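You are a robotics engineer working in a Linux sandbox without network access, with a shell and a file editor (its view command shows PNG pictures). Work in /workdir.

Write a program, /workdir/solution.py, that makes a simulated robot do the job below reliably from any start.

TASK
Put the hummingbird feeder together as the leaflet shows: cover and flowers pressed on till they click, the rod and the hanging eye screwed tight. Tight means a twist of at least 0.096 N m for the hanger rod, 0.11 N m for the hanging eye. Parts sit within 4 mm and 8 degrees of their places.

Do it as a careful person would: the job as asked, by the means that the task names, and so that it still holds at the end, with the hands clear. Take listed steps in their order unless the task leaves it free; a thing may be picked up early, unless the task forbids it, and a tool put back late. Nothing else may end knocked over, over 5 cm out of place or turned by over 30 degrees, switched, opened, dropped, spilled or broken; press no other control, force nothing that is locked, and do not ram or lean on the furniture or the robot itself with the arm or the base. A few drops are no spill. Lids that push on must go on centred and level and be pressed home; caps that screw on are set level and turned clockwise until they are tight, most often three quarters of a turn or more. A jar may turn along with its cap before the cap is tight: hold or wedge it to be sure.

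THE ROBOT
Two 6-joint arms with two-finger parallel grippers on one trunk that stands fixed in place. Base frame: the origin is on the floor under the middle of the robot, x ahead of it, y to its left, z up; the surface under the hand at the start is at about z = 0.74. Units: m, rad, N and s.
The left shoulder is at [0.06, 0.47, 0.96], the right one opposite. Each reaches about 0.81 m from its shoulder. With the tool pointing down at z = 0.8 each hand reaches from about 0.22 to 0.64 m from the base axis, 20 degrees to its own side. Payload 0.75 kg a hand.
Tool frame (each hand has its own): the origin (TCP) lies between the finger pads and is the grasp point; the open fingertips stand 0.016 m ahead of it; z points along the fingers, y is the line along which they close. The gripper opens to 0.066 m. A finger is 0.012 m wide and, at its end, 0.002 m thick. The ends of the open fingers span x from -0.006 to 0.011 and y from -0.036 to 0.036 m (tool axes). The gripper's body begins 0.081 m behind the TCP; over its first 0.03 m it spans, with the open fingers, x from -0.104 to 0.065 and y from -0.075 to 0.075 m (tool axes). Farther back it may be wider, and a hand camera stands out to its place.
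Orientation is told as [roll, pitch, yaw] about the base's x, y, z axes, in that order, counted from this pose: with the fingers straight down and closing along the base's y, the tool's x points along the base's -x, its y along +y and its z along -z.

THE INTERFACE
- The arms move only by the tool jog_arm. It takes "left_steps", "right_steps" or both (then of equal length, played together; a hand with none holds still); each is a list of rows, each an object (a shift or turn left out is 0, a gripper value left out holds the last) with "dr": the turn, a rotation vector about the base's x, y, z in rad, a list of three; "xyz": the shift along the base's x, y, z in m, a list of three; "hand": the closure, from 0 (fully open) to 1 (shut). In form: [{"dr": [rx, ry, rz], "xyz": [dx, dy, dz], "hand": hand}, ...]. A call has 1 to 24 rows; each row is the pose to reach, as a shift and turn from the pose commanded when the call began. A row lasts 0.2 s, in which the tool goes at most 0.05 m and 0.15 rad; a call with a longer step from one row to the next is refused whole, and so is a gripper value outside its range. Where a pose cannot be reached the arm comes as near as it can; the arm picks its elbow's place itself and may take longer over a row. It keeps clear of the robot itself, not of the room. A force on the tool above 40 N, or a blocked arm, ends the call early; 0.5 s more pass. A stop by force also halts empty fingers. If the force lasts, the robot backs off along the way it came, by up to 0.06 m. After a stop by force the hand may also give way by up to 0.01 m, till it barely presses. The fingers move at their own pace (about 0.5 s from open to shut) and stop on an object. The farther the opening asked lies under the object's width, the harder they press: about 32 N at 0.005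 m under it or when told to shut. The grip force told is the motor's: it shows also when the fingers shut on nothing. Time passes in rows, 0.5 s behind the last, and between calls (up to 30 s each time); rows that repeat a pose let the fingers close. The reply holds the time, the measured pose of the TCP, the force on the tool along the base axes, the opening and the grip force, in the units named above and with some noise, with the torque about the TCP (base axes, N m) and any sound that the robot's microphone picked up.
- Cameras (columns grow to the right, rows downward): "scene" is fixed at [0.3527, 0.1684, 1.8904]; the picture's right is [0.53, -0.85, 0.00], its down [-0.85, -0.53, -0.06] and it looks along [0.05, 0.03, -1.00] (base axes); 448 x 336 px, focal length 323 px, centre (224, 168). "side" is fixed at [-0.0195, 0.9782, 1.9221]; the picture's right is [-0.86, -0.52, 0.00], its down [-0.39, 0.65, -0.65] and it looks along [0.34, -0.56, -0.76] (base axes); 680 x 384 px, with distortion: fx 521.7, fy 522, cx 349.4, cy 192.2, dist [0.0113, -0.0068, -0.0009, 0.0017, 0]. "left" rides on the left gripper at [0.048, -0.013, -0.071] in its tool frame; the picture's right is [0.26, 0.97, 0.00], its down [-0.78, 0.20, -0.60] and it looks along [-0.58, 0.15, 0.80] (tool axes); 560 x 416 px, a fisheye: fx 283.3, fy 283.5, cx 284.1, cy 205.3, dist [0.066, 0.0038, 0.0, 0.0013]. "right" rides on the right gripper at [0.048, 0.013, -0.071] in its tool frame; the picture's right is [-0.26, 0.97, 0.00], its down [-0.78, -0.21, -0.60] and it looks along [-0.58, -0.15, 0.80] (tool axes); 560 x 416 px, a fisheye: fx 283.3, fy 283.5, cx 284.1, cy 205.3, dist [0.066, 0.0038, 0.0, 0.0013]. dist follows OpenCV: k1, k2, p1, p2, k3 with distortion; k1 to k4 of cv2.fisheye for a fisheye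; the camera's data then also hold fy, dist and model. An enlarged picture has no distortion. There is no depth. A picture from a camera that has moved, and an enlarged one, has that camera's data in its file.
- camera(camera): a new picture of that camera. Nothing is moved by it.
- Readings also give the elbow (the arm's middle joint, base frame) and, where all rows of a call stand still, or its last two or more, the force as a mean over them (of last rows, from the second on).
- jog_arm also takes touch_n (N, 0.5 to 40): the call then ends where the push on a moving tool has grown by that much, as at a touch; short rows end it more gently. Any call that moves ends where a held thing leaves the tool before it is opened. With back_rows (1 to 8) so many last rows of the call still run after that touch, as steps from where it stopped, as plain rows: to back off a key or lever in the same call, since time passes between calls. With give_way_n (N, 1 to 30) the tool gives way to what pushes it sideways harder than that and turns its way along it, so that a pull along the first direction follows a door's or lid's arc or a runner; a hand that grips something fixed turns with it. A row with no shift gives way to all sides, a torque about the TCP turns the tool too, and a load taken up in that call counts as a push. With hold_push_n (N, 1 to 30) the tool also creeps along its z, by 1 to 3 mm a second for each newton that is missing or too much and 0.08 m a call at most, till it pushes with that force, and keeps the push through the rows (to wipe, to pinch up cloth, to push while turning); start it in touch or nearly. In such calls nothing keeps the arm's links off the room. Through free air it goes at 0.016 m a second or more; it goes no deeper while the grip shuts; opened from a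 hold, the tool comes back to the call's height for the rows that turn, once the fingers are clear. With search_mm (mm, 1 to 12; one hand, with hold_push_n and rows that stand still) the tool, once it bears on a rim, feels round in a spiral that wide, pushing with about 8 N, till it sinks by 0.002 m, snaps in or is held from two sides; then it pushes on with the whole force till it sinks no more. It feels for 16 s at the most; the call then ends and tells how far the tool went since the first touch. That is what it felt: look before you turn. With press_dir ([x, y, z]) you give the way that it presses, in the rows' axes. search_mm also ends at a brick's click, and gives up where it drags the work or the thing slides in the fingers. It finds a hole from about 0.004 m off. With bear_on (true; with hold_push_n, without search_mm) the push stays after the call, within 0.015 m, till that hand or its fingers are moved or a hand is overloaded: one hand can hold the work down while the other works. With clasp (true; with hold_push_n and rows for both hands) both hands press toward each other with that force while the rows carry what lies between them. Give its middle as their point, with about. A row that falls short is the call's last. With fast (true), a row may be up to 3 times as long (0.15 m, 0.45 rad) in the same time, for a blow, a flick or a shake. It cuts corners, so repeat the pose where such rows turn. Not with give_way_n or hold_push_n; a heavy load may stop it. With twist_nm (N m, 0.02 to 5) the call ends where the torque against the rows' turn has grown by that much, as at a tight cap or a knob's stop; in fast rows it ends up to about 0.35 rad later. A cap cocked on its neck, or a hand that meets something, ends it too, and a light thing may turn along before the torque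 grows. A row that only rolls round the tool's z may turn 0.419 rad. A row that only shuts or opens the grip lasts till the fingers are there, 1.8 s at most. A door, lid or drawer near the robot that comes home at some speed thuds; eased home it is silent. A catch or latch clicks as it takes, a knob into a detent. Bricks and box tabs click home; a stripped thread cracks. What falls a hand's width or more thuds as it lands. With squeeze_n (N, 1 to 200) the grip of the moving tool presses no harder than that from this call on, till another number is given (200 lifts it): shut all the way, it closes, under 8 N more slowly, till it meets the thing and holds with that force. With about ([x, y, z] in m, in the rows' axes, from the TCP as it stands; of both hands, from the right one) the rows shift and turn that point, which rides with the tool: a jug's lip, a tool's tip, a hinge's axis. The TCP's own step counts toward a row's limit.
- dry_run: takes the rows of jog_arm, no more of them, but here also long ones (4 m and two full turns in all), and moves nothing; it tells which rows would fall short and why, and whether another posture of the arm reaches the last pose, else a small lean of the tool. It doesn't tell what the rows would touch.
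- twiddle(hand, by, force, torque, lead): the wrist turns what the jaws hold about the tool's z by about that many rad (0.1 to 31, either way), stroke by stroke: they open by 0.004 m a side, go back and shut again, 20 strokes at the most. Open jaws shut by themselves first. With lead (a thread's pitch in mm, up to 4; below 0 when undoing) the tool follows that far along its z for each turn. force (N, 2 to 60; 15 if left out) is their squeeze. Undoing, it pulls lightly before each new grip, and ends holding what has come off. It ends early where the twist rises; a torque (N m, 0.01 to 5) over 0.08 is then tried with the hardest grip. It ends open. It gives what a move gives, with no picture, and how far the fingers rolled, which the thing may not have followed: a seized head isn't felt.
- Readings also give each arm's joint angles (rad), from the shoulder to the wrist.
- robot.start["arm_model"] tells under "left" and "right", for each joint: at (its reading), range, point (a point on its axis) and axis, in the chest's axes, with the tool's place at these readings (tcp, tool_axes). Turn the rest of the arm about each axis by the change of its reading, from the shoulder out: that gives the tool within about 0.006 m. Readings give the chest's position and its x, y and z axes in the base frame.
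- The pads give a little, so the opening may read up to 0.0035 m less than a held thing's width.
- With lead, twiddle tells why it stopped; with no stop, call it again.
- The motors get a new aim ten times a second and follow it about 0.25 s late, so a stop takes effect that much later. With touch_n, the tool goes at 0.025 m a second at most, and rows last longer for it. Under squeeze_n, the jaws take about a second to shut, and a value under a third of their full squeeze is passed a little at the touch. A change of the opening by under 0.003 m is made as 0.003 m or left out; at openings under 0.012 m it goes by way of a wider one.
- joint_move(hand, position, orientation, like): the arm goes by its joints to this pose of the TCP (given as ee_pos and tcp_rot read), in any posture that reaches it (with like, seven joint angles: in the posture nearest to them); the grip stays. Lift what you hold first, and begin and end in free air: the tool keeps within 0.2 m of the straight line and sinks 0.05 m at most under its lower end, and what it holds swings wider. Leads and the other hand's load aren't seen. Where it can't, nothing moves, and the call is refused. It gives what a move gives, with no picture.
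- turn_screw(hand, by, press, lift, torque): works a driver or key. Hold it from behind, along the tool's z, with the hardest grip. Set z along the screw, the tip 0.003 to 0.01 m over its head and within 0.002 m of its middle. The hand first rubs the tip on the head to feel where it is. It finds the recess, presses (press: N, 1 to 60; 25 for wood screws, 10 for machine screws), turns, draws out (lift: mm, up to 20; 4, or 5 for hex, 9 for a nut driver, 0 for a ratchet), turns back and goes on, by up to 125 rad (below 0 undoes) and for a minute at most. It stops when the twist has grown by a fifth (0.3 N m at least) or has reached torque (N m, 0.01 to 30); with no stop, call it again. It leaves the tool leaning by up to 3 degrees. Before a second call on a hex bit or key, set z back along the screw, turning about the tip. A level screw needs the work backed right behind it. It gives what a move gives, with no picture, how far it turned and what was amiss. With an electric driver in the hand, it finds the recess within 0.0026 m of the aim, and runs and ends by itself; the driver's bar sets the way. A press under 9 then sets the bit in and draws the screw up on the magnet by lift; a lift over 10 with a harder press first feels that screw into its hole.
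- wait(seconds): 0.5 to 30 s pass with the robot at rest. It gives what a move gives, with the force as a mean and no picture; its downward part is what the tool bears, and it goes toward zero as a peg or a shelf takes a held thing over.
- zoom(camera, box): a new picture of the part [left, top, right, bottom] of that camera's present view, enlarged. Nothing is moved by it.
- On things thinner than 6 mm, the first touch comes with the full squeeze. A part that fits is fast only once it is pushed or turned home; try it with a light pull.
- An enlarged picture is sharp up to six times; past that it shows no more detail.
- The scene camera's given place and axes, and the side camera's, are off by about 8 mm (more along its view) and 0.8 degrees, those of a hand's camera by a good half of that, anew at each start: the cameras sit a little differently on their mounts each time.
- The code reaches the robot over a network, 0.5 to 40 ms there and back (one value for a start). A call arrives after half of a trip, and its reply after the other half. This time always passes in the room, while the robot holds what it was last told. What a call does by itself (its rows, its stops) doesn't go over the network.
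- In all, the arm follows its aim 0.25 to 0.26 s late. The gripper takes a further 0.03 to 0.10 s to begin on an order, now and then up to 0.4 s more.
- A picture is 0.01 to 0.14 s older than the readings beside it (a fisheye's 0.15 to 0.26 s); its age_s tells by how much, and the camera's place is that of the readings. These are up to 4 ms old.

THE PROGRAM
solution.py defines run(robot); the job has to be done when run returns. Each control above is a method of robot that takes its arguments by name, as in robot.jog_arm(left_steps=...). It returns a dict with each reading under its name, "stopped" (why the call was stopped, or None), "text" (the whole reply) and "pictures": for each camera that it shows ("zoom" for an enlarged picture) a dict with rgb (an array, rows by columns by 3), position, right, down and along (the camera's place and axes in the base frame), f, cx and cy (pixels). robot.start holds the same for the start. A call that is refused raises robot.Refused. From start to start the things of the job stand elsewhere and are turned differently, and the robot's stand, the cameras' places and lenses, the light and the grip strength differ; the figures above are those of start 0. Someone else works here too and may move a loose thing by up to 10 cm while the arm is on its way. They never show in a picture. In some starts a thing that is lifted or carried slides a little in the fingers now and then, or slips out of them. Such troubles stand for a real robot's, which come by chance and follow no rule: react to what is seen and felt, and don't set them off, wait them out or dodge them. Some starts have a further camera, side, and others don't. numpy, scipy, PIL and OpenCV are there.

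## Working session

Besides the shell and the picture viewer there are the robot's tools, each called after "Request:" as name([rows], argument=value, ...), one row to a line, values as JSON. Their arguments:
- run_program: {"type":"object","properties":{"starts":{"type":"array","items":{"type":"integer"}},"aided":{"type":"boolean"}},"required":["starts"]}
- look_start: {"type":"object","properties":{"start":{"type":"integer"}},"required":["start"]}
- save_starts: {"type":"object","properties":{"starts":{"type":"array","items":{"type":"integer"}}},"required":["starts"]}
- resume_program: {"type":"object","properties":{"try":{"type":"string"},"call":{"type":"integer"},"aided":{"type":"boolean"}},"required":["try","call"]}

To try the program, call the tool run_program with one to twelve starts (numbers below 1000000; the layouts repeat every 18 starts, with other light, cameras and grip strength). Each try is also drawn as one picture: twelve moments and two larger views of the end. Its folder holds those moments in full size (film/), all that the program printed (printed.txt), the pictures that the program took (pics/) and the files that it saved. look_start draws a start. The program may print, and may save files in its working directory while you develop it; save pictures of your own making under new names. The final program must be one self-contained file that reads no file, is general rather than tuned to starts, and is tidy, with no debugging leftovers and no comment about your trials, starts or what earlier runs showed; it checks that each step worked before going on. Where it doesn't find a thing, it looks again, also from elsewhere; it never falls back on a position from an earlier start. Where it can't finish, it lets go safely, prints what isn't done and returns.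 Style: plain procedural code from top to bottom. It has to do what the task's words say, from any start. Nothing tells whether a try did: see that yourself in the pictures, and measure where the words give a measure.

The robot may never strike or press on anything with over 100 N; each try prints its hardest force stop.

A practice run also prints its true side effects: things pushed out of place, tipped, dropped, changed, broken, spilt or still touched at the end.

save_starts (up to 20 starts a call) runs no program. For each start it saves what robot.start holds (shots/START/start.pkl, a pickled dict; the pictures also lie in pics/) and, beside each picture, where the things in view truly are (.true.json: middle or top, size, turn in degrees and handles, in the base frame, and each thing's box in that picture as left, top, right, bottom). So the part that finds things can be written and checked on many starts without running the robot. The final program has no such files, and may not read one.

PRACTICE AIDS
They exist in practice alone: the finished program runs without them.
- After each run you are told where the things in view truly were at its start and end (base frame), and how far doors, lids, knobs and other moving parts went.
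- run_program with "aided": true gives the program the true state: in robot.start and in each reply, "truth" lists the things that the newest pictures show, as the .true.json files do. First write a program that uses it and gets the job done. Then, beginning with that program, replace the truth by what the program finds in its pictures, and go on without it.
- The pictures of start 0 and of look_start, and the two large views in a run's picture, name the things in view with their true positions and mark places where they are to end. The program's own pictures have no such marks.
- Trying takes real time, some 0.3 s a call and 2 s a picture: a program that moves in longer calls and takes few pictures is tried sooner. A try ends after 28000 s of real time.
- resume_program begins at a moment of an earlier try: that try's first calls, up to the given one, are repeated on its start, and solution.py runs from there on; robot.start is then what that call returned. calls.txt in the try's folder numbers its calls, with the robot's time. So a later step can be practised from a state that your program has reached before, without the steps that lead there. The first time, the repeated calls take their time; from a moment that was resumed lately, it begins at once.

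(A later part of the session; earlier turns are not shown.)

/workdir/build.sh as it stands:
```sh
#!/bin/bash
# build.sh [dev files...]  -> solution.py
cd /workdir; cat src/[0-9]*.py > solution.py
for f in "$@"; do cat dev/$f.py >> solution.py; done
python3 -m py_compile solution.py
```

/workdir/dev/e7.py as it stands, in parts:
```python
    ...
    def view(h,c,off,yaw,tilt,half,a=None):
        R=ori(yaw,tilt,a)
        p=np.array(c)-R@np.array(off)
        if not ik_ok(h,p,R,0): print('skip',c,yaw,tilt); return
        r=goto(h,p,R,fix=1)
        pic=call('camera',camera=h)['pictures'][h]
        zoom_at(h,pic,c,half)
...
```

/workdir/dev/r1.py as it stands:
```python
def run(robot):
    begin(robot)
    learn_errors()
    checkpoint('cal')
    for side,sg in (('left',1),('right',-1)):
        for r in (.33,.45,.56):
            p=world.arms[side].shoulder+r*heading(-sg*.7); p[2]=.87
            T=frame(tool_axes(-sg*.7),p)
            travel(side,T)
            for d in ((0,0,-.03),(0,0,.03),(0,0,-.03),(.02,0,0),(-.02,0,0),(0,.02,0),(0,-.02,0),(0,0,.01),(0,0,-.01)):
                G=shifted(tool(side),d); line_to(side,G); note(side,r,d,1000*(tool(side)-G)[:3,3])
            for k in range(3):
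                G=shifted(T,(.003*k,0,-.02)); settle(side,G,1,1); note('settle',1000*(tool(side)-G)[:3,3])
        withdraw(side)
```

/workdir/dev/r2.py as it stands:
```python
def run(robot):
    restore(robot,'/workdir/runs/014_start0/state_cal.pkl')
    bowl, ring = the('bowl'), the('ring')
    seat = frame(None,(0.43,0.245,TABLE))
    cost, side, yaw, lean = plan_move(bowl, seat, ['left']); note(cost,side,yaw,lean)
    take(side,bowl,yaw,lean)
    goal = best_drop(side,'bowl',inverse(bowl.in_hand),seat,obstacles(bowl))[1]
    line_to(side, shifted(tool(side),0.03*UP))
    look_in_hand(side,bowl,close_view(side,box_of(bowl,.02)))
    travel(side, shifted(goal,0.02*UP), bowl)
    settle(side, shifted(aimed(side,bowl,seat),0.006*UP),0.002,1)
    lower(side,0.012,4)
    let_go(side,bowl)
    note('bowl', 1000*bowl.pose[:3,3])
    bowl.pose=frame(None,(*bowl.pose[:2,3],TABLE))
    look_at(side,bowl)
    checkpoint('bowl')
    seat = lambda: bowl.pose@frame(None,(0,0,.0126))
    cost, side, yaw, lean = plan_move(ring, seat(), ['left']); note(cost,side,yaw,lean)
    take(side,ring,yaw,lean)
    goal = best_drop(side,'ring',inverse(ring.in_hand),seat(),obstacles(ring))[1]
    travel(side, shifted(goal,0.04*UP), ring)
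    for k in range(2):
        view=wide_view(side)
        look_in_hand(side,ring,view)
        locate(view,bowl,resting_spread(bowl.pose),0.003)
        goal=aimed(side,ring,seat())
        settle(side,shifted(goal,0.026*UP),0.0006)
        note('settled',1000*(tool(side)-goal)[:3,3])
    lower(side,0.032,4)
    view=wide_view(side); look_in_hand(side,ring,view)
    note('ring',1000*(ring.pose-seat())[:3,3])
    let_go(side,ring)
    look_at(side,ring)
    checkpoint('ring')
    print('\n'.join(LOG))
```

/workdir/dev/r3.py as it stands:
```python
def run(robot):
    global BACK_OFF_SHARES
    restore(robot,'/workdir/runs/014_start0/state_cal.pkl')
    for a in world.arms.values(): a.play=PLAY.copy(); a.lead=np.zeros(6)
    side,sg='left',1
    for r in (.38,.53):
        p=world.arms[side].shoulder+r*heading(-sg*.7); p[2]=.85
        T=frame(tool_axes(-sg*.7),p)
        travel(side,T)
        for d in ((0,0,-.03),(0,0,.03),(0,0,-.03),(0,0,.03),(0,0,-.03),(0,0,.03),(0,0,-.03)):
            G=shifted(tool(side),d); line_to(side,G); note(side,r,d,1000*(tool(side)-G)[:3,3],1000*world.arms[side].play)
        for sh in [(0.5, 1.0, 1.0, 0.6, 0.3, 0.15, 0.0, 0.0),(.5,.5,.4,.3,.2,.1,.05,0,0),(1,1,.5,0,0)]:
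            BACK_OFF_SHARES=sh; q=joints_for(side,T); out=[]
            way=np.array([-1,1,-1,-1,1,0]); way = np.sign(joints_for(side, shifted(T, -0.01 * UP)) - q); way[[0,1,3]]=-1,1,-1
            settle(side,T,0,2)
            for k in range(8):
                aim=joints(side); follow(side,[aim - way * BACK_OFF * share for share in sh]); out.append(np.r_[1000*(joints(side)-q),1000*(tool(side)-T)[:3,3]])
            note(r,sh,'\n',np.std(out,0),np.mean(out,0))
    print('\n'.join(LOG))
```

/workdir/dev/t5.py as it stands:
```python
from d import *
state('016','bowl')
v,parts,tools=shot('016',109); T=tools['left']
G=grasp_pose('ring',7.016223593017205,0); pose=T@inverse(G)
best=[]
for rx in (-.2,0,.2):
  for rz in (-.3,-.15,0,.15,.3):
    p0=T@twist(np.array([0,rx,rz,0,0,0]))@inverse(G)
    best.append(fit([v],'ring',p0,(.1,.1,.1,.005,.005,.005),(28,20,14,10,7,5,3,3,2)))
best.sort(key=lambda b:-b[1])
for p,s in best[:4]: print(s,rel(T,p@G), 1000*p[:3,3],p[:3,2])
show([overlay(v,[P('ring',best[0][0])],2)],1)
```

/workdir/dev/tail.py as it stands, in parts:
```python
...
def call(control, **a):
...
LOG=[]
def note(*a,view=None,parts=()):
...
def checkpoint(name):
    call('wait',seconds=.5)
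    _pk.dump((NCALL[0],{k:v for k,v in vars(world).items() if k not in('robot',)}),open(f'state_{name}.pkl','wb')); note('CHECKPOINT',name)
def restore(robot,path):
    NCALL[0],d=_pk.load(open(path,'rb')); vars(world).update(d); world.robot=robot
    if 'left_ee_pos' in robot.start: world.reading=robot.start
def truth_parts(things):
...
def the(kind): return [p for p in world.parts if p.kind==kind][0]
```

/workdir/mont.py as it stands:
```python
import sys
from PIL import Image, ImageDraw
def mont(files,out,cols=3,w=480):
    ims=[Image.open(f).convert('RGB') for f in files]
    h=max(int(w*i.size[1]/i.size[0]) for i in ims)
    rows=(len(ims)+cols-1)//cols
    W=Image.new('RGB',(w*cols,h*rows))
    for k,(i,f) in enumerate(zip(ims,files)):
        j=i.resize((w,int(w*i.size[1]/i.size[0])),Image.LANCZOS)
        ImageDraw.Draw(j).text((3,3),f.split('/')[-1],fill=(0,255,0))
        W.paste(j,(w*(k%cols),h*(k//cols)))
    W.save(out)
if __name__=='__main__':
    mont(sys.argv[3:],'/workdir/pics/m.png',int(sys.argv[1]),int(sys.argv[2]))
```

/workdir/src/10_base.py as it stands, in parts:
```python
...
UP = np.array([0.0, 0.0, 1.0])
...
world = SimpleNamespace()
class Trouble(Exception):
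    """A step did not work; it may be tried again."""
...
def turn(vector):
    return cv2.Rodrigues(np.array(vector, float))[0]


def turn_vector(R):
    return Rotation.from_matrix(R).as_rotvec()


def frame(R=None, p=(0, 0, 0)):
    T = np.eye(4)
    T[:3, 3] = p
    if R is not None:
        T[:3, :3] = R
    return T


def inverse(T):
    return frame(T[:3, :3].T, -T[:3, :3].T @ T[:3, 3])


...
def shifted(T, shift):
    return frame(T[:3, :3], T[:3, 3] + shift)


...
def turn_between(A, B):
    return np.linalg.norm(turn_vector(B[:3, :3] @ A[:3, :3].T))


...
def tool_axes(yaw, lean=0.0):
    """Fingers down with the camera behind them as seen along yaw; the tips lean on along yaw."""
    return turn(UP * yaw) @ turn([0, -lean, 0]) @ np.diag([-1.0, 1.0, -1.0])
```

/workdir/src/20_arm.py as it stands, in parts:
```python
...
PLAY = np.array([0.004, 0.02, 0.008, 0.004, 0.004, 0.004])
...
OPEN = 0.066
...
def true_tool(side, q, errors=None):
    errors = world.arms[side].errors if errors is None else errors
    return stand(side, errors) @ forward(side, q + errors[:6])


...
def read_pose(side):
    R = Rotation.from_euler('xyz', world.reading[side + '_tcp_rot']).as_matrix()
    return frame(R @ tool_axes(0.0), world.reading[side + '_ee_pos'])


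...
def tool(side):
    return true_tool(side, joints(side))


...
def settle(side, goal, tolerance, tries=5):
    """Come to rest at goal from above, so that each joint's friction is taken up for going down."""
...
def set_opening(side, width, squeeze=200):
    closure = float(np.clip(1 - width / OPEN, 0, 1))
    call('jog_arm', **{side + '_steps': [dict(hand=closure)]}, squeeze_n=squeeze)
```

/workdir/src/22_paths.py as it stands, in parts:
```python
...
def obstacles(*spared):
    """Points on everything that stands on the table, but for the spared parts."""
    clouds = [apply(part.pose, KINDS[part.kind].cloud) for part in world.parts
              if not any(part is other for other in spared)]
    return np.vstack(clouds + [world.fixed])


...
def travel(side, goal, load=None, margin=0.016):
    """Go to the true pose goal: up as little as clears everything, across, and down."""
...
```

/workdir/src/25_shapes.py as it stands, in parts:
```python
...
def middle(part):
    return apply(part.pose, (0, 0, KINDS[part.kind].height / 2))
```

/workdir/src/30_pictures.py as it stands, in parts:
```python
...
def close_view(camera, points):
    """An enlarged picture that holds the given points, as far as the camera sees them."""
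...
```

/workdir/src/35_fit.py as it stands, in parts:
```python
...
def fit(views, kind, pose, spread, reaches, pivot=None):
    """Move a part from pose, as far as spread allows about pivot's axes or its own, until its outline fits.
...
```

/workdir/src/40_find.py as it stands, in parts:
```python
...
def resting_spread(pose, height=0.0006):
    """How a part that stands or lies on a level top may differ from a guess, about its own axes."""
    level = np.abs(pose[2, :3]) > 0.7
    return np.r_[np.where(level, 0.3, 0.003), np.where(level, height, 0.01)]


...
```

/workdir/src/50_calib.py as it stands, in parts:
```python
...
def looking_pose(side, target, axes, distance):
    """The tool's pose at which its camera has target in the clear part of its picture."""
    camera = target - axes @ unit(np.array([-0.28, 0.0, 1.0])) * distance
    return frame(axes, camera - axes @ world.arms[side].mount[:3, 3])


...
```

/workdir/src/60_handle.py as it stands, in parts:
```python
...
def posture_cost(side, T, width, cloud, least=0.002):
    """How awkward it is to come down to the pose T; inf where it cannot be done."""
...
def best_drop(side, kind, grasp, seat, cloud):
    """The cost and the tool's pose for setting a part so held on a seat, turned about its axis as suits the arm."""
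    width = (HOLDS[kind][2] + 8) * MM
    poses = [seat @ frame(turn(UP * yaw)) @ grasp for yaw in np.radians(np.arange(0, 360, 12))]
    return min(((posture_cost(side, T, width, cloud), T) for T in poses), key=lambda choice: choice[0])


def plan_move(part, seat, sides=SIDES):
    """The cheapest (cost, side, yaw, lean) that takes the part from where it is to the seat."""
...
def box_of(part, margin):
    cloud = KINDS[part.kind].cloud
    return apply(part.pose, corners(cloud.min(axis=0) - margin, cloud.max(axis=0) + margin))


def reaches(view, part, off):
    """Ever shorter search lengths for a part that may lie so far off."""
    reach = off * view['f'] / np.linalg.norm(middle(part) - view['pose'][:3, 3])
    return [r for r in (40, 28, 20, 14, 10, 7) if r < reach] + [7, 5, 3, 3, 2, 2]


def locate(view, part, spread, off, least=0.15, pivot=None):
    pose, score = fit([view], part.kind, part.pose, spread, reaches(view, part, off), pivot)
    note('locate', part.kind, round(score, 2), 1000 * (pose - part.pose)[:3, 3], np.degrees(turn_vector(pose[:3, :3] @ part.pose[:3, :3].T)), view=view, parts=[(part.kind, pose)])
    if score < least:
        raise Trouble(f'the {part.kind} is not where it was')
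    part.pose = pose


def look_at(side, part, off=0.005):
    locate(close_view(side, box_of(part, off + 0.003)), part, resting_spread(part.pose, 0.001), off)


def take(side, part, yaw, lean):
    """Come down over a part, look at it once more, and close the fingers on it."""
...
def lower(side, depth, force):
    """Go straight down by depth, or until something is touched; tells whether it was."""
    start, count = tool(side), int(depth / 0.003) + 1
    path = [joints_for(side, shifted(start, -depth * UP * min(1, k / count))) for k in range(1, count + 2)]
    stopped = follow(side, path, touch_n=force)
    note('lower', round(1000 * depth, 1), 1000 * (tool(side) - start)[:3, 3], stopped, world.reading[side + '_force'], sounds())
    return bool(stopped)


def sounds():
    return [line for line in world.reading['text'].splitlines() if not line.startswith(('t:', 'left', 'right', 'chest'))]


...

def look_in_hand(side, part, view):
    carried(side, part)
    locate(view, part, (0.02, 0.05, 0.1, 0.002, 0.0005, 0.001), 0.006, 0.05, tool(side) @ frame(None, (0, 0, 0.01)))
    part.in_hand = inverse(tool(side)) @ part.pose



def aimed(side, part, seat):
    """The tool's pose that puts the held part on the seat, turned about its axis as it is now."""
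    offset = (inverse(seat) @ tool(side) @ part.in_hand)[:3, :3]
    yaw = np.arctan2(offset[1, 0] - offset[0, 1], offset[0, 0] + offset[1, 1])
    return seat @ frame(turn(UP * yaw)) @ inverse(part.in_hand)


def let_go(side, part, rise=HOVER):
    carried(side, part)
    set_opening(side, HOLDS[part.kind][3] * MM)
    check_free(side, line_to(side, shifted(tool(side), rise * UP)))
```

```bash
cd /workdir && python3 - <<'E'
p='dev/tail.py'; s=open(p).read()
s=s.replace("    if 'left_ee_pos' in robot.start:","    for a in world.arms.values():\n        if not hasattr(a,'play'): a.play=PLAY.copy(); a.lead=np.zeros(6)\n    if 'left_ee_pos' in robot.start:")
open(p,'w').write(s)
p='src/60_handle.py'; s=open(p).read()
a=s.index("def look_in_hand"); b=s.index("def aimed")
s=s[:a]+'''def look_in_hand(side, part, view):
    hand = true_tool(side, view['joints']) if view['camera'] == side else tool(side)
    part.pose = hand @ part.in_hand
    locate(view, part, (0.02, 0.05, 0.1, 0.002, 0.0005, 0.001), 0.006, 0.05, hand @ frame(None, (0, 0, 0.01)))
    part.in_hand = inverse(hand) @ part.pose


'''+s[b:]
open(p,'w').write(s)
p='dev/r2.py'; s=open(p).read()
s=s.replace("0.006*UP),0.002,1)","0.006*UP),0.002,3)").replace("    print('\\n'.join(LOG))\n","")
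open(p,'w').write(s)
E
./build.sh tail r2
```

```text
(no output)
```

Request:
resume_program(try="014_start0", call=78)

```text
start 0: the program crashed; ended at 205 s after 30 calls; force stops 0; side effects: feeder perch is still touched; picture: runs/019_start0/film.png
truly, at the start (base frame, m): nectar bowl middle [0.559, 0.286, 0.757], turned -135.0 degrees; perch ring middle [0.45, 0.585, 0.751], turned -90.0 degrees; ant moat middle [0.693, -0.178, 0.752], turned 27.0 degrees; feeder cover middle [0.565, 0.023, 0.757], turned -94.0 degrees; feeding flower middle [0.364, 0.07, 0.754], turned -90.0 degrees; feeding flower middle [0.364, 0.008, 0.754], turned -90.0 degrees; feeding flower middle [0.364, -0.054, 0.754], turned -90.0 degrees; feeding flower middle [0.447, 0.099, 0.754], turned -168.0 degrees; feeding flower middle [0.55, 0.13, 0.75], turned 11.0 degrees; hanger rod middle [0.618, 0.606, 0.753], turned -180.0 degrees; hanging eye middle [0.422, -0.117, 0.765], turned -90.0 degrees; cream parts tray middle [0.482, -0.025, 0.747], turned -90.0 degrees
truly, at the end (base frame, m): nectar bowl middle [0.429, 0.242, 0.757], turned -146.0 degrees; perch ring middle [0.417, 0.258, 0.8], turned -175.0 degrees; ant moat middle [0.693, -0.178, 0.752], turned 27.0 degrees; feeder cover middle [0.565, 0.023, 0.757], turned -94.0 degrees; feeding flower middle [0.364, 0.07, 0.754], turned -90.0 degrees; feeding flower middle [0.364, 0.008, 0.754], turned -90.0 degrees; feeding flower middle [0.364, -0.054, 0.754], turned -90.0 degrees; feeding flower middle [0.447, 0.099, 0.754], turned -168.0 degrees; feeding flower middle [0.55, 0.13, 0.75], turned 11.0 degrees; hanger rod middle [0.618, 0.606, 0.753], turned -180.0 degrees; hanging eye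 middle [0.422, -0.117, 0.765], turned -90.0 degrees; cream parts tray middle [0.482, -0.025, 0.747], turned -90.0 degrees; cream parts tray middle [0.49, 0.596, 0.747], turned -90.0 degrees
Traceback (most recent call last):
  File "solution.py", line 1186, in run
    look_in_hand(side,ring,view)
    ~~~~~~~~~~~~^^^^^^^^^^^^^^^^
  File "solution.py", line 1081, in look_in_hand
    locate(view, part, (0.02, 0.05, 0.1, 0.002, 0.0005, 0.001), 0.006, 0.05, hand @ frame(None, (0, 0, 0.01)))
    ~~~~~~^^^^^^^^^^^^^^^^^^^^^^^^^^^^^^^^^^^^^^^^^^^^^^^^^^^^^^^^^^^^^^^^^^^^^^^^^^^^^^^^^^^^^^^^^^^^^^^^^^^^
  File "solution.py", line 1033, in locate
    raise Trouble(f'the {part.kind} is not where it was')
<run_path>.Trouble: the ring is not where it was
```

```bash
cd /workdir && cat > last.sh <<'E'
#!/bin/bash
# last.sh [from-call] [run]: log of the newest run; montage of its last pictures
r=${2:-$(ls runs | sort | tail -1)}; r=$(ls -d runs/$r* | head -1); echo $r
awk -v n=${1:-0} '{k=substr($1,2)+0; if (k>=n || substr($1,1,1)!="[") print}' $r/log.txt | cut -c1-${W:-230}
E
chmod +x last.sh; ./last.sh; python3 mont.py 3 560 $(ls runs/019*/v*.jpg | tail -6)
```

```text
runs/019_start0
[78] 0.03561325656552482 left 6.021385919380437 0.0
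[82] locate bowl 0.61 [ 0.35  0.51 -0.88] [ 0.05 -0.04 -0.03] v0082_1
[86] lower 19.8 [ -1.27  -0.16 -19.99] None [1.1, -0.5, 2.9] []
[86] at grasp [-0.9  -0.46 -0.16]
[87] grip 0.0165 32.2
[89] locate bowl 0.35 [ 0.64 -0.34 -0.56] [ 0.11 -0.86 -0.34] v0089_2
[93] lower 12.0 [ 0.09 -0.93 -7.11] stopped in row 6 (left hand): the force on the tool changed by as much as was asked; the commanded pose now lies on the row's line, as far along as the tool got [-1.4, 1.1, -0.4] ["stopped in ro
[95] bowl [430.73 244.71 739.13]
[96] locate bowl 0.68 [ 0.1  -0.21 -0.24] [-0.04 -0.03  0.01] v0096_3
[97] CHECKPOINT bowl
[97] 0.3530463301416845 left 7.120943348136865 0.0
[100] locate ring 0.68 [0.05 0.1  0.34] [ 0.16 -0.16 -0.08] v0100_4
[104] lower 19.9 [ -1.26  -0.53 -20.62] None [0.8, -0.3, 3.4] []
[104] at grasp [-1.47 -0.16 -0.7 ]
[105] grip 0.003 32.2
[108] locate ring -0.16 [ 3.45 -4.87 -2.08] [-0.44  1.   -4.04] v0108_5
```

View /workdir/runs/019_start0/v0108_5.jpg

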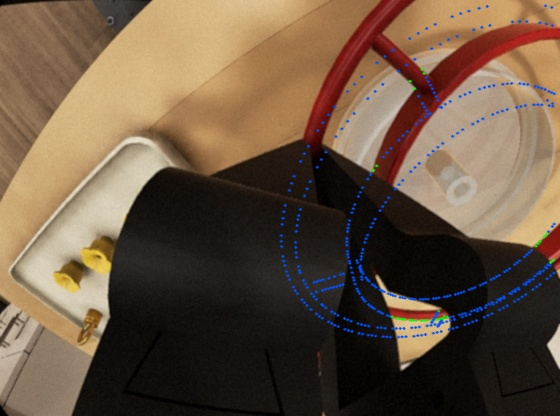

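```bash
cd /workdir && sed -i "s/'016'/'019'/g; s/,109)/,108)/; s/7.016223593017205/7.120943348136865/" dev/t5.py && python3 dev/t5.py
```

```text
0.16857142857142857 (array([-1.6664,  0.1984,  0.0811]), array([ -0.2455,   0.0516, -10.892 ])) [419.1741 260.4036 793.0325] [0.014  0.0127 0.9998]
0.1657142857142857 (array([-1.6508,  0.2895,  0.2303]), array([ -0.268 ,  -0.0148, -10.8783])) [419.2672 260.4525 792.9067] [0.0129 0.0132 0.9998]
0.1657142857142857 (array([-1.6521,  0.3027,  0.2459]), array([ -0.2835,  -0.0195, -10.8893])) [419.2681 260.4739 792.9148] [0.0126 0.0131 0.9998]
0.1657142857142857 (array([-1.6437,  0.2581,  0.1927]), array([ -0.2585,  -0.0102, -10.8656])) [419.2528 260.4236 792.9305] [0.0131 0.0133 0.9998]
```

```bash
cd /workdir && python3 - <<'E'
p='src/60_handle.py'; s=open(p).read()
a=s.index("def locate"); b=s.index("def look_at")
s=s[:a]+'''def locate(view, part, spread, off, least=0.15, pivot=None, twists=((0, 0, 0),)):
    pivot = part.pose if pivot is None else pivot
    starts = [pivot @ frame(turn(spin)) @ inverse(pivot) @ part.pose for spin in twists]
    pose, score = max((fit([view], part.kind, start, spread, reaches(view, part, off), pivot) for start in starts),
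                      key=lambda result: result[1])
    note('locate', part.kind, round(score, 2), 1000 * (pose - part.pose)[:3, 3], np.degrees(turn_vector(pose[:3, :3] @ part.pose[:3, :3].T)), view=view, parts=[(part.kind, pose)])
    if score < least:
        raise Trouble(f'the {part.kind} is not where it was')
    part.pose = pose


'''+s[b:]
s=s.replace("""    locate(view, part, (0.02, 0.05, 0.1, 0.002, 0.0005, 0.001), 0.006, 0.05, hand @ frame(None, (0, 0, 0.01)))
""","""    twists = [(0, 0, spin) for spin in (np.arange(-4, 5) * 0.08 if part.kind == 'ring' else [0])]
    locate(view, part, (0.02, 0.05, 0.1, 0.002, 0.0005, 0.001), 0.004, 0.05, hand @ frame(None, (0, 0, 0.01)), twists)
""")
open(p,'w').write(s)
p='dev/r2.py'; s=open(p).read()
a=s.index("    seat = frame(None,(0.43"); b=s.index("    seat = lambda")
s=s[:a]+s[b:]
s=s.replace("014_start0/state_cal","019_start0/state_bowl")
s=s.replace("for k in range(2):","for k in range(3):")
open('dev/r4.py','w').write(s)
E
./build.sh tail r4
```

```text
(no output)
```

Request:
resume_program(try="019_start0", call=97)

```text
start 0: the program ran to its end; ended at 239 s after 29 calls; force stops 0; side effects: none; picture: runs/020_start0/film.png
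truly, at the start (base frame, m): nectar bowl middle [0.559, 0.286, 0.757], turned -135.0 degrees; perch ring middle [0.45, 0.585, 0.751], turned -90.0 degrees; ant moat middle [0.693, -0.178, 0.752], turned 27.0 degrees; feeder cover middle [0.565, 0.023, 0.757], turned -94.0 degrees; feeding flower middle [0.364, 0.07, 0.754], turned -90.0 degrees; feeding flower middle [0.364, 0.008, 0.754], turned -90.0 degrees; feeding flower middle [0.364, -0.054, 0.754], turned -90.0 degrees; feeding flower middle [0.447, 0.099, 0.754], turned -168.0 degrees; feeding flower middle [0.55, 0.13, 0.75], turned 11.0 degrees; hanger rod middle [0.618, 0.606, 0.753], turned -180.0 degrees; hanging eye middle [0.422, -0.117, 0.765], turned -90.0 degrees; cream parts tray middle [0.482, -0.025, 0.747], turned -90.0 degrees
truly, at the end (base frame, m): nectar bowl middle [0.429, 0.242, 0.757], turned -146.0 degrees; perch ring middle [0.427, 0.242, 0.759], turned -176.0 degrees; ant moat middle [0.693, -0.178, 0.752], turned 27.0 degrees; feeder cover middle [0.565, 0.023, 0.757], turned -94.0 degrees; feeding flower middle [0.364, 0.07, 0.754], turned -90.0 degrees; feeding flower middle [0.364, 0.008, 0.754], turned -90.0 degrees; feeding flower middle [0.364, -0.054, 0.754], turned -90.0 degrees; feeding flower middle [0.447, 0.099, 0.754], turned -168.0 degrees; feeding flower middle [0.55, 0.13, 0.75], turned 11.0 degrees; hanger rod middle [0.618, 0.606, 0.753], turned -180.0 degrees; hanging eye middle [0.422, -0.117, 0.765], turned -90.0 degrees; cream parts tray middle [0.482, -0.025, 0.747], turned -90.0 degrees; cream parts tray middle [0.49, 0.596, 0.747], turned -90.0 degrees
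```

```bash
cd /workdir && ./last.sh; python3 mont.py 3 560 $(ls runs/020*/v*.jpg | tail -6)
```

```text
runs/020_start0
[97] 0.3530463301416845 left 7.120943348136865 0.0
[100] locate ring 0.7 [0.6  0.55 0.25] [ 0.17 -0.23 -0.02] v0100_1
[104] lower 19.8 [ -0.86  -0.24 -19.72] None [1.1, 1.0, 3.5] []
[104] at grasp [-0.79 -0.6   0.09]
[105] grip 0.0032 32.6
[108] locate ring 0.18 [-11.44  10.8   -0.67] [0.67 0.16 9.36] v0108_2
[108] locate bowl 0.41 [ 0.12  0.12 -0.17] [ 0.   -0.01 -0.  ] v0108_3
[113] settled [ 0.99 -1.6  26.2 ]
[114] locate ring 0.18 [-0.09  0.07 -0.86] [-0.28  0.4   0.07] v0114_4
[114] locate bowl 0.22 [-0.2   0.3   0.23] [0.01 0.03 1.18] v0114_5
[117] settled [-0.44  0.22 24.96]
[118] locate ring 0.18 [ 0.04  0.05 -0.32] [-0.12  0.04  0.01] v0118_6
[118] locate bowl 0.24 [ 0.   -0.08  0.01] [ 0.    0.06 -0.61] v0118_7
[120] settled [-0.2  -0.38 26.46]
[121] lower 32.0 [ -0.53  -0.15 -28.53] stopped in row 12 (left hand): the force on the tool changed by as much as was asked; the commanded pose now lies on the row's line, as far along as the tool got [-0.7, 2.1, -1.0] ["stopped 
[122] locate ring 0.15 [-0.06  0.15  2.18] [ 0.94 -0.86  0.11] v0122_8
[122] ring [-1.06 -0.38  0.54]
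[125] locate ring 0.16 [ 0.31 -0.11 -0.12] [-0.5   0.54  0.27] v0125_9
[126] CHECKPOINT ring
```

View /workdir/pics/m.png

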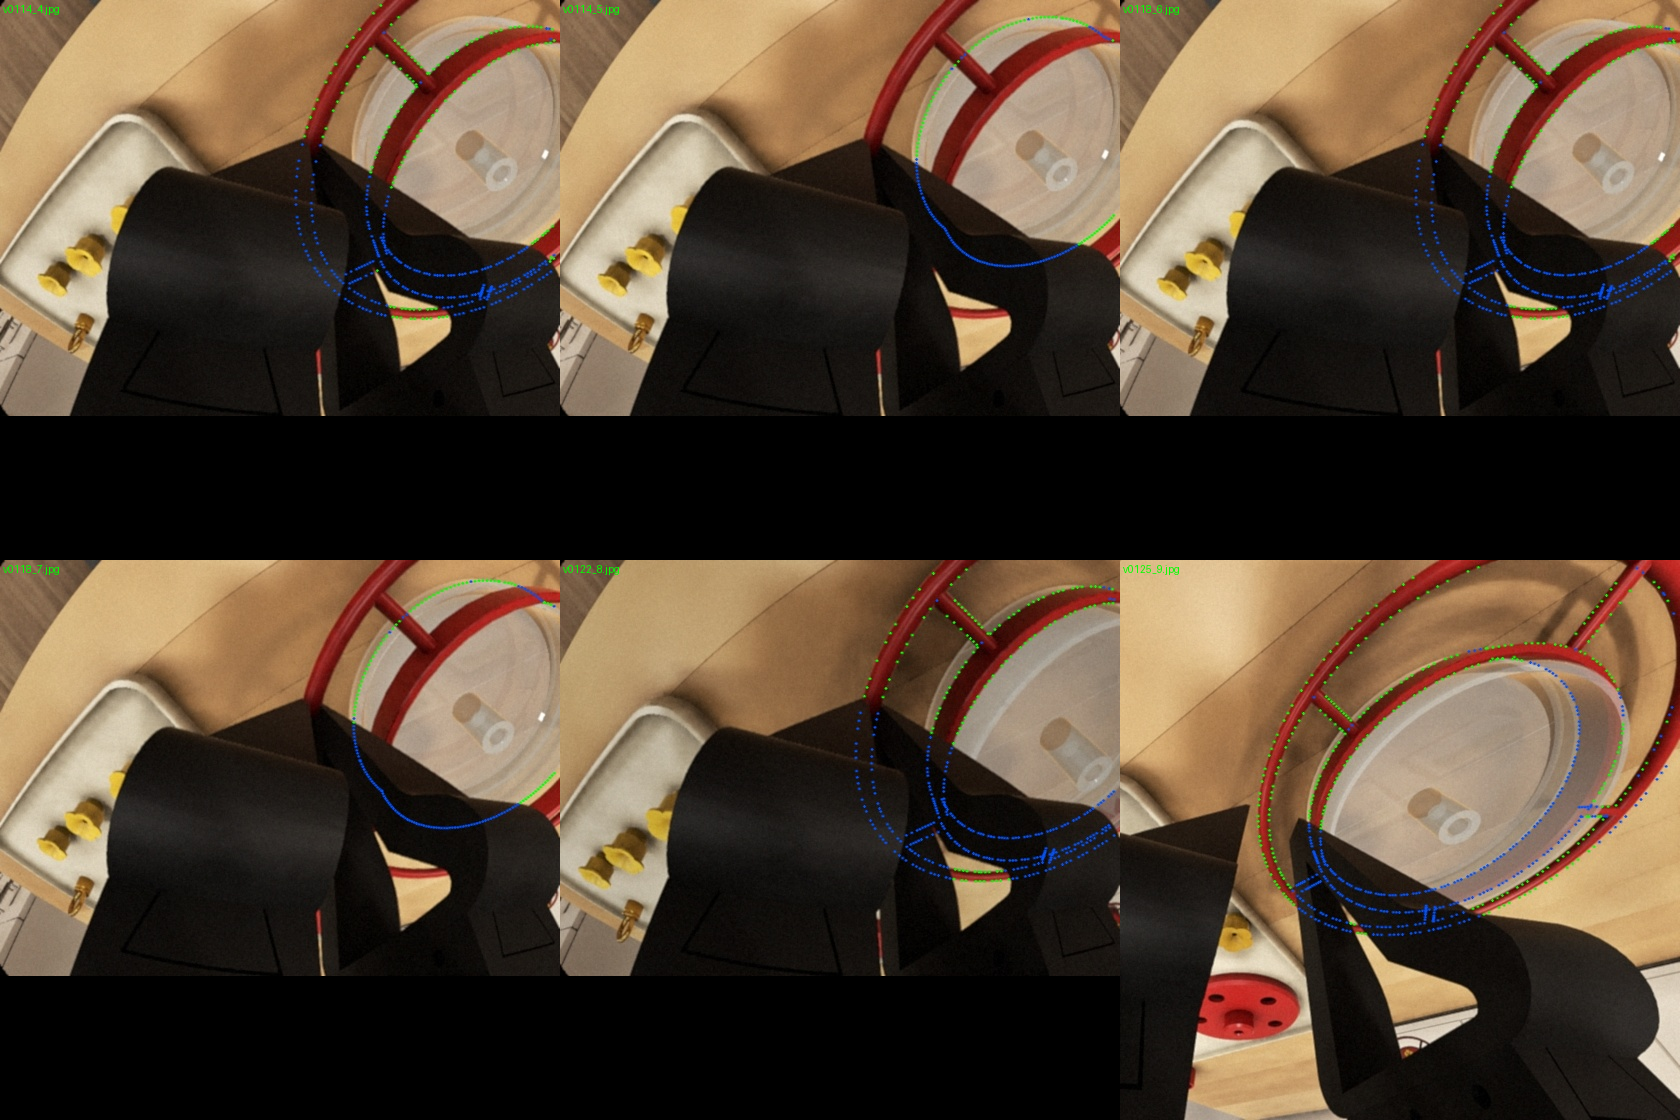

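```bash
cd /workdir && python3 - <<'E'
p='src/60_handle.py'; s=open(p).read()
s=s.replace("(tool(side) - start)[:3, 3], stopped, world.reading[side + '_force'], sounds())","(tool(side) - start)[:3, 3], bool(stopped), world.reading[side + '_force'], sounds())")
s=s.replace("('t:', 'left', 'right', 'chest')","('t:', 'left', 'right', 'chest', 'stop')")
s+='''

def press(side, force, seconds=2.0, **options):
    """Push straight down with the given force."""
    start = tool(side)
    down = read_pose(side)[:3, :3] @ start[:3, :3].T @ -UP
    reply = call('jog_arm', **{side + '_steps': [dict(xyz=[0, 0, 0])] * int(seconds / 0.2)}, hold_push_n=force,
                 press_dir=(-UP).tolist(), **options)
    note('press', force, 1000 * (tool(side) - start)[:3, 3], reply['stopped'], reply[side + '_force'], sounds())
    world.arms[side].lead = np.zeros(6)
'''
open(p,'w').write(s)
E
cat > dev/r5.py <<'E'
def run(robot):
    restore(robot,'/workdir/runs/020_start0/state_ring.pkl')
    bowl, ring, cover = the('bowl'), the('ring'), the('cover')
    seat = lambda: bowl.pose@frame(None,(0,0,.026))
    side='left'
    travel(side, looking_pose(side,middle(bowl),tool_axes(0,0.3),0.2))
    view=close_view(side,box_of(ring,.005))
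    locate(view,bowl,resting_spread(bowl.pose),0.003); locate(view,ring,resting_spread(ring.pose),0.003)
    note('bowl',1000*bowl.pose[:3,3],'ring',1000*ring.pose[:3,3])
    cost, side, yaw, lean = plan_move(cover, seat()); note(cost,side,yaw,lean)
    take(side,cover,yaw,lean)
    goal = best_drop(side,'cover',inverse(cover.in_hand),seat(),obstacles(cover))[1]
    travel(side, shifted(goal,0.04*UP), cover)
    for k in range(2):
        view=close_view(side,box_of(ring,.005))
        look_in_hand(side,cover,view)
        old=ring.pose; locate(view,ring,resting_spread(ring.pose),0.003,-1); bowl.pose=shifted(bowl.pose,(ring.pose-old)[:3,3])
        goal=aimed(side,cover,seat())
        settle(side,shifted(goal,0.012*UP),0.0006)
        note('settled',1000*(tool(side)-goal)[:3,3])
    checkpoint('over')
    lower(side,0.016,4); note('z',1000*(tool(side)-goal)[:3,3])
    for f in (8,14,20,28):
        press(side,f); note('z',1000*(tool(side)-goal)[:3,3])
    let_go(side,cover)
    look_at(side,cover); note('cover',rel(bowl.pose,cover.pose))
    checkpoint('cover')
E
cat >> dev/tail.py <<'E'
def rel(A,B):
    D=inverse(A)@B; return 1000*D[:3,3], np.degrees(turn_vector(D[:3,:3]))
E
./build.sh tail r5
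```

```text
(no output)
```

Request:
resume_program(try="020_start0", call=126)

```text
start 0: the program crashed; ended at 242 s after 2 calls; force stops 0; side effects: none; picture: runs/021_start0/film.png
truly, at the start (base frame, m): nectar bowl middle [0.559, 0.286, 0.757], turned -135.0 degrees; perch ring middle [0.45, 0.585, 0.751], turned -90.0 degrees; ant moat middle [0.693, -0.178, 0.752], turned 27.0 degrees; feeder cover middle [0.565, 0.023, 0.757], turned -94.0 degrees; feeding flower middle [0.364, 0.07, 0.754], turned -90.0 degrees; feeding flower middle [0.364, 0.008, 0.754], turned -90.0 degrees; feeding flower middle [0.364, -0.054, 0.754], turned -90.0 degrees; feeding flower middle [0.447, 0.099, 0.754], turned -168.0 degrees; feeding flower middle [0.55, 0.13, 0.75], turned 11.0 degrees; hanger rod middle [0.618, 0.606, 0.753], turned -180.0 degrees; hanging eye middle [0.422, -0.117, 0.765], turned -90.0 degrees; cream parts tray middle [0.482, -0.025, 0.747], turned -90.0 degrees
truly, at the end (base frame, m): nectar bowl middle [0.429, 0.242, 0.757], turned -146.0 degrees; perch ring middle [0.427, 0.242, 0.759], turned -176.0 degrees; ant moat middle [0.693, -0.178, 0.752], turned 27.0 degrees; feeder cover middle [0.565, 0.023, 0.757], turned -94.0 degrees; feeding flower middle [0.364, 0.07, 0.754], turned -90.0 degrees; feeding flower middle [0.364, 0.008, 0.754], turned -90.0 degrees; feeding flower middle [0.364, -0.054, 0.754], turned -90.0 degrees; feeding flower middle [0.447, 0.099, 0.754], turned -168.0 degrees; feeding flower middle [0.55, 0.13, 0.75], turned 11.0 degrees; hanger rod middle [0.618, 0.606, 0.753], turned -180.0 degrees; hanging eye middle [0.422, -0.117, 0.765], turned -90.0 degrees; cream parts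 tray middle [0.482, -0.025, 0.747], turned -90.0 degrees; cream parts tray middle [0.49, 0.596, 0.747], turned -90.0 degrees; hummingbird feeder leaflet middle [0.814, 0.287, 0.873], turned -92.0 degrees
Traceback (most recent call last):
  File "solution.py", line 1185, in run
    locate(view,bowl,resting_spread(bowl.pose),0.003); locate(view,ring,resting_spread(ring.pose),0.003)
    ~~~~~~^^^^^^^^^^^^^^^^^^^^^^^^^^^^^^^^^^^^^^^^^^^
  File "solution.py", line 1036, in locate
    raise Trouble(f'the {part.kind} is not where it was')
<run_path>.Trouble: the bowl is not where it was
```

```bash
cd /workdir && W=400 ./last.sh; python3 mont.py 4 420 $(ls runs/021*/v*.jpg | tail -8)
```

```text
runs/021_start0
[128] locate bowl 0.13 [ 1.6   0.74 -0.79] [-0.02  0.   -2.14] v0128_1
```

View /workdir/runs/021_start0/v0128_1.jpg

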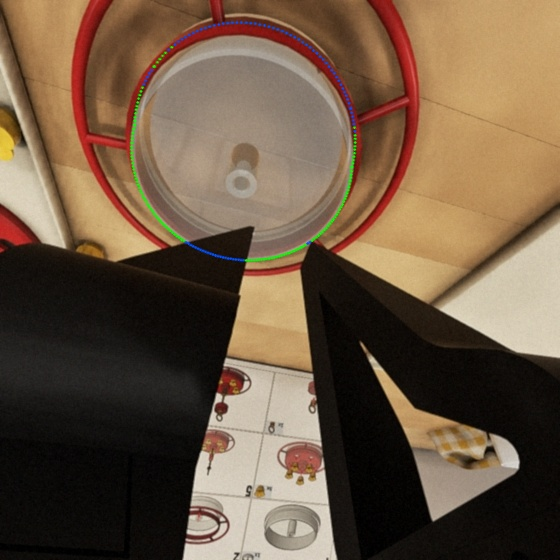

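```bash
cd /workdir && cat >> src/60_handle.py <<'E'


def look_down_on(side, part, distance):
    """Hold the camera straight over a part and take a picture of it."""
    cloud = obstacles()
    poses = [looking_pose(side, middle(part), tool_axes(yaw, -0.27), distance) for yaw in np.radians(np.arange(0, 360, 20))]
    cost, T = min(((posture_cost(side, T, OPEN, cloud) + 0.1 * turn_between(T, tool(side)), T) for T in poses),
                  key=lambda choice: choice[0])
    if not np.isfinite(cost):
        raise Trouble(f'the {side} hand cannot look down on the {part.kind}')
    set_opening(side, OPEN)
    travel(side, T)
    return close_view(side, box_of(part, 0.012))
E
python3 - <<'E'
p='dev/r5.py'; s=open(p).read()
s=s.replace("""    travel(side, looking_pose(side,middle(bowl),tool_axes(0,0.3),0.2))
    view=close_view(side,box_of(ring,.005))
""","    view=look_down_on(side,bowl,.19)\n")
open(p,'w').write(s)
E
./build.sh tail r5
```

```text
(no output)
```

Request:
resume_program(try="020_start0", call=126)

```text
start 0: the program ran to its end; ended at 314 s after 38 calls; force stops 0; side effects: none; picture: runs/022_start0/film.png
truly, at the start (base frame, m): nectar bowl middle [0.559, 0.286, 0.757], turned -135.0 degrees; perch ring middle [0.45, 0.585, 0.751], turned -90.0 degrees; ant moat middle [0.693, -0.178, 0.752], turned 27.0 degrees; feeder cover middle [0.565, 0.023, 0.757], turned -94.0 degrees; feeding flower middle [0.364, 0.07, 0.754], turned -90.0 degrees; feeding flower middle [0.364, 0.008, 0.754], turned -90.0 degrees; feeding flower middle [0.364, -0.054, 0.754], turned -90.0 degrees; feeding flower middle [0.447, 0.099, 0.754], turned -168.0 degrees; feeding flower middle [0.55, 0.13, 0.75], turned 11.0 degrees; hanger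 rod middle [0.618, 0.606, 0.753], turned -180.0 degrees; hanging eye middle [0.422, -0.117, 0.765], turned -90.0 degrees; cream parts tray middle [0.482, -0.025, 0.747], turned -90.0 degrees
truly, at the end (base frame, m): nectar bowl middle [0.43, 0.238, 0.757], turned -146.0 degrees; perch ring middle [0.428, 0.238, 0.759], turned -176.0 degrees; ant moat middle [0.693, -0.178, 0.752], turned 27.0 degrees; feeder cover middle [0.43, 0.238, 0.781], turned 113.0 degrees; feeding flower middle [0.364, 0.07, 0.754], turned -90.0 degrees; feeding flower middle [0.364, 0.008, 0.754], turned -90.0 degrees; feeding flower middle [0.364, -0.054, 0.754], turned -90.0 degrees; feeding flower middle [0.447, 0.099, 0.754], turned -168.0 degrees; feeding flower middle [0.55, 0.13, 0.75], turned 11.0 degrees; hanger rod middle [0.618, 0.606, 0.753], turned -180.0 degrees; cream parts tray middle [0.482, -0.025, 0.747], turned -90.0 degrees; cream parts tray middle [0.49, 0.596, 0.747], turned -90.0 degrees; hummingbird feeder leaflet middle [0.814, 0.287, 0.873], turned -92.0 degrees
```

```bash
cd /workdir && W=400 ./last.sh; python3 mont.py 4 420 $(ls runs/022*/v*.jpg | tail -8)
```

```text
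runs/022_start0
[129] locate bowl 0.92 [-0.41 -0.53 -0.35] [ 0.01  0.01 -0.  ] v0129_1
[129] locate ring 0.23 [-0.39 -0.17 -0.58] [-0.41  0.1  -0.07] v0129_2
[129] bowl [430.35 244.31 739.48] ring [429.72 244.4  752.13]
[129] 0.7674102140561413 left 1.5707963267948966 -0.5235987755982988
[133] locate cover 0.53 [-0.4   0.33  0.32] [ 0.01 -0.05  0.  ] v0133_3
[137] lower 21.7 [ -3.27   0.02 -25.39] True [3.7, -2.7, -0.2] []
[137] at grasp [-2.55  0.14 -3.67]
[138] grip 0.0308 32.1
[143] locate cover 0.34 [-0.21 -0.1  -0.63] [ 0.03  0.57 -0.29] v0143_4
[143] locate ring 0.02 [ 0.87  0.52 -0.34] [-0.01  0.03 -0.01] v0143_5
[148] settled [-0.15  0.03 12.18]
[149] locate cover 0.39 [-0.07 -0.05 -0.25] [-0.07  0.21 -0.05] v0149_6
[149] locate ring 0.14 [-1.01 -0.23 -0.63] [-0.01  0.05 -0.11] v0149_7
[154] settled [ 0.28  0.84 11.93]
[155] CHECKPOINT over
[156] lower 16.0 [-0.17 -0.65 -8.49] True [-3.4, 2.0, -0.2] []
[156] z [-0.09  0.18  3.14]
[157] press 8 [ 0.8  -0.38 -0.11] None [-4.8, 2.8, 10.7] []
[157] z [ 0.71 -0.2   3.04]
[158] press 14 [ 0.3  -0.09 -0.21] None [-4.8, 2.6, 16.3] []
[158] z [ 1.01 -0.29  2.83]
[159] press 20 [ 0.41 -0.2  -1.4 ] None [-8.0, 6.0, 21.7] ['heard: snap']
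[159] z [ 1.41 -0.49  1.43]
[160] press 28 [ 0.7  -0.29 -0.  ] None [-9.2, 6.2, 30.5] []
[160] z [ 2.12 -0.78  1.43]
[163] locate cover 0.53 [-0.83 -3.3   1.88] [ 0.17  0.27 -0.59] v0163_8
[163] cover (array([ 1.49, -4.32, 29.24]), array([   0.04,   -0.51, -121.5 ]))
[164] CHECKPOINT cover
```

View /workdir/pics/m.png

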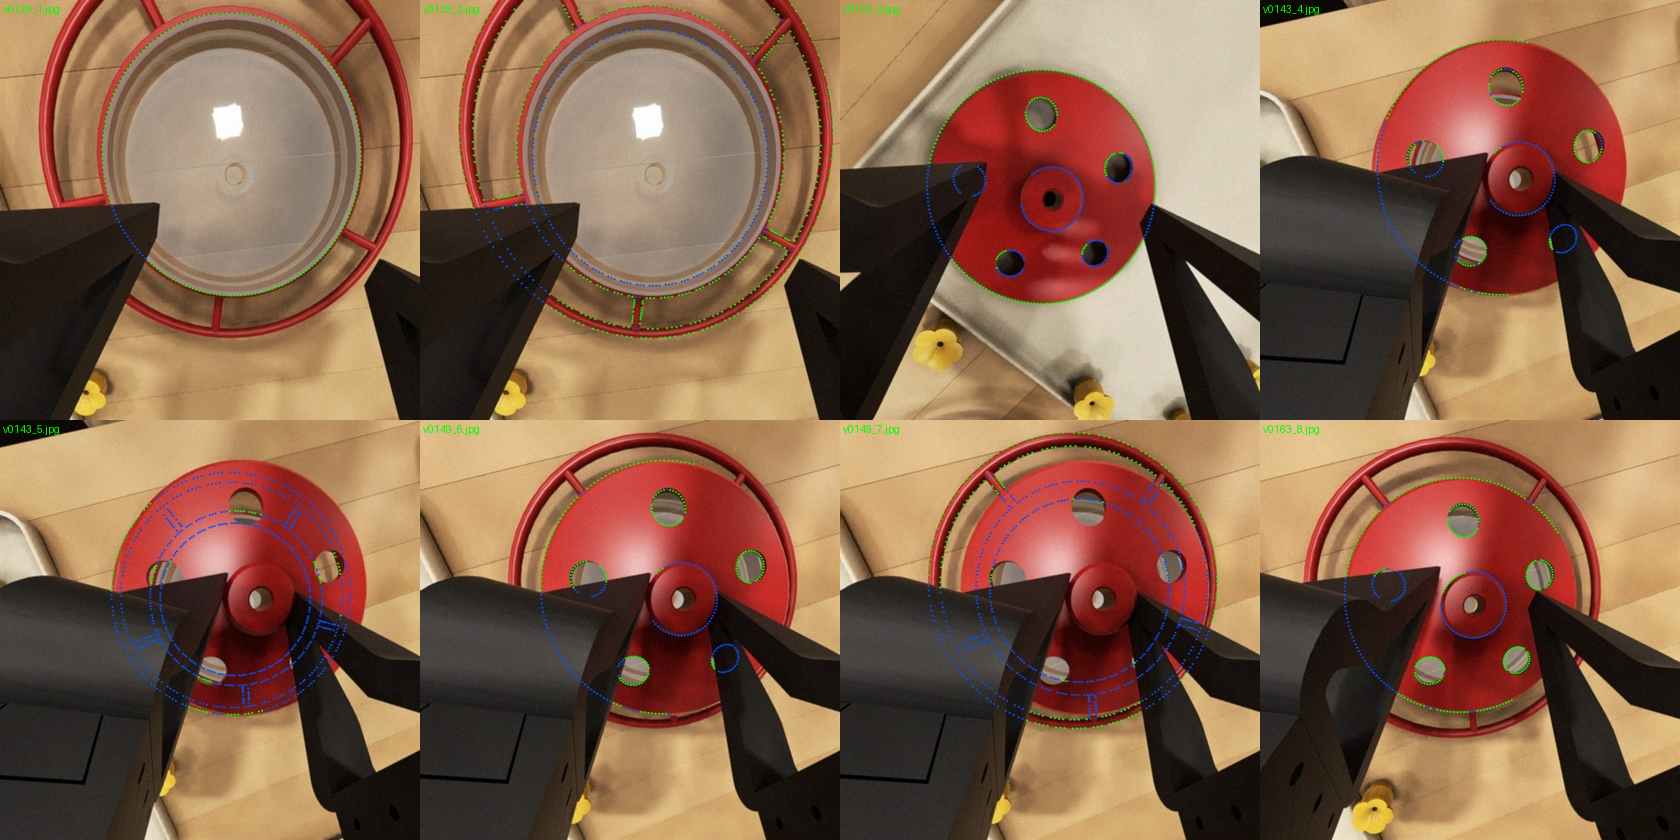

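```bash
cd /workdir && sed -n '/^\[13[4-8]/p;/^\[15[6-9]/p;/^\[16/p' runs/022_start0/trace.txt | cut -c1-170
```

```text
[134] jog_arm l n=1 want [0 0 0] got [ 0.8 -1.2  0.6] F [4.0, -1.9, 1.6] M [0.08, 0.21, -0.03] gap 0.0459 {'squeeze_n': 200}  []
[135] jog_arm l n=10 want [ -0.86   1.67 -18.95] got [ -0.2   1.3 -16.4] F [-0.8, 0.7, 1.7] M [0.08, 0.05, 0.03] gap 0.0459 {}  []
[136] jog_arm l n=10 want [ 0.98 -1.08  0.01] got [ 1.7 -1.   1.8] F [-0.1, 0.2, 1.1] M [0.04, -0.02, -0.04] gap 0.0459 {}  []
[137] jog_arm l n=9 want [ -0.61   0.3  -21.69] got [ -3.5   0.1 -25.4] F [3.7, -2.7, -0.2] M [0.14, 0.11, -0.03] gap 0.0459 {'touch_n': 8} stopped in row 9 (left hand): 
[138] jog_arm l n=1 want [0 0 0] got [0.1 0.1 0. ] F [3.6, -2.0, -0.1] M [0.17, 0.07, -0.02] gap 0.0308 {'squeeze_n': 200}  []
[156] jog_arm l n=7 want [ -0.35   0.29 -15.97] got [-0.2 -0.6 -8.5] F [-3.4, 2.0, -0.2] M [-0.21, -0.19, 0.01] gap 0.0308 {'touch_n': 4} stopped in row 6 (left hand): th
[157] jog_arm l n=10 want [0 0 0] got [ 0.8 -0.4 -0.1] F [-4.8, 2.8, 10.7] M [-0.06, 0.31, 0.01] gap 0.0308 {'hold_push_n': 8, 'press_dir': [-0.0, -0.0, -1.0]}  []
[158] jog_arm l n=10 want [0 0 0] got [ 0.3 -0.1 -0.2] F [-4.8, 2.6, 16.3] M [0.1, 0.36, 0.03] gap 0.0308 {'hold_push_n': 14, 'press_dir': [-0.0, -0.0, -1.0]}  []
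[159] jog_arm l n=10 want [0 0 0] got [ 0.4 -0.2 -1.4] F [-8.0, 6.0, 21.7] M [0.17, 0.53, 0.01] gap 0.0308 {'hold_push_n': 20, 'press_dir': [-0.0, -0.0, -1.0]}  ['heard: 
[160] jog_arm l n=10 want [0 0 0] got [ 0.7 -0.3  0. ] F [-9.2, 6.2, 30.5] M [0.2, 0.6, 0.08] gap 0.0308 {'hold_push_n': 28, 'press_dir': [-0.0, -0.0, -1.0]}  []
[161] jog_arm l n=1 want [0 0 0] got [ 3.1  2.6 -0.3] F [-3.7, 5.3, 29.9] M [-0.09, 0.79, -0.02] gap 0.0448 {'squeeze_n': 200}  []
[162] jog_arm l n=7 want [ 2.62 -1.89 55.46] got [-5.4 -0.3 15.2] F [0.1, 0.3, -4.6] M [-0.1, -0.23, -0.01] gap 0.0459 {}  []
```

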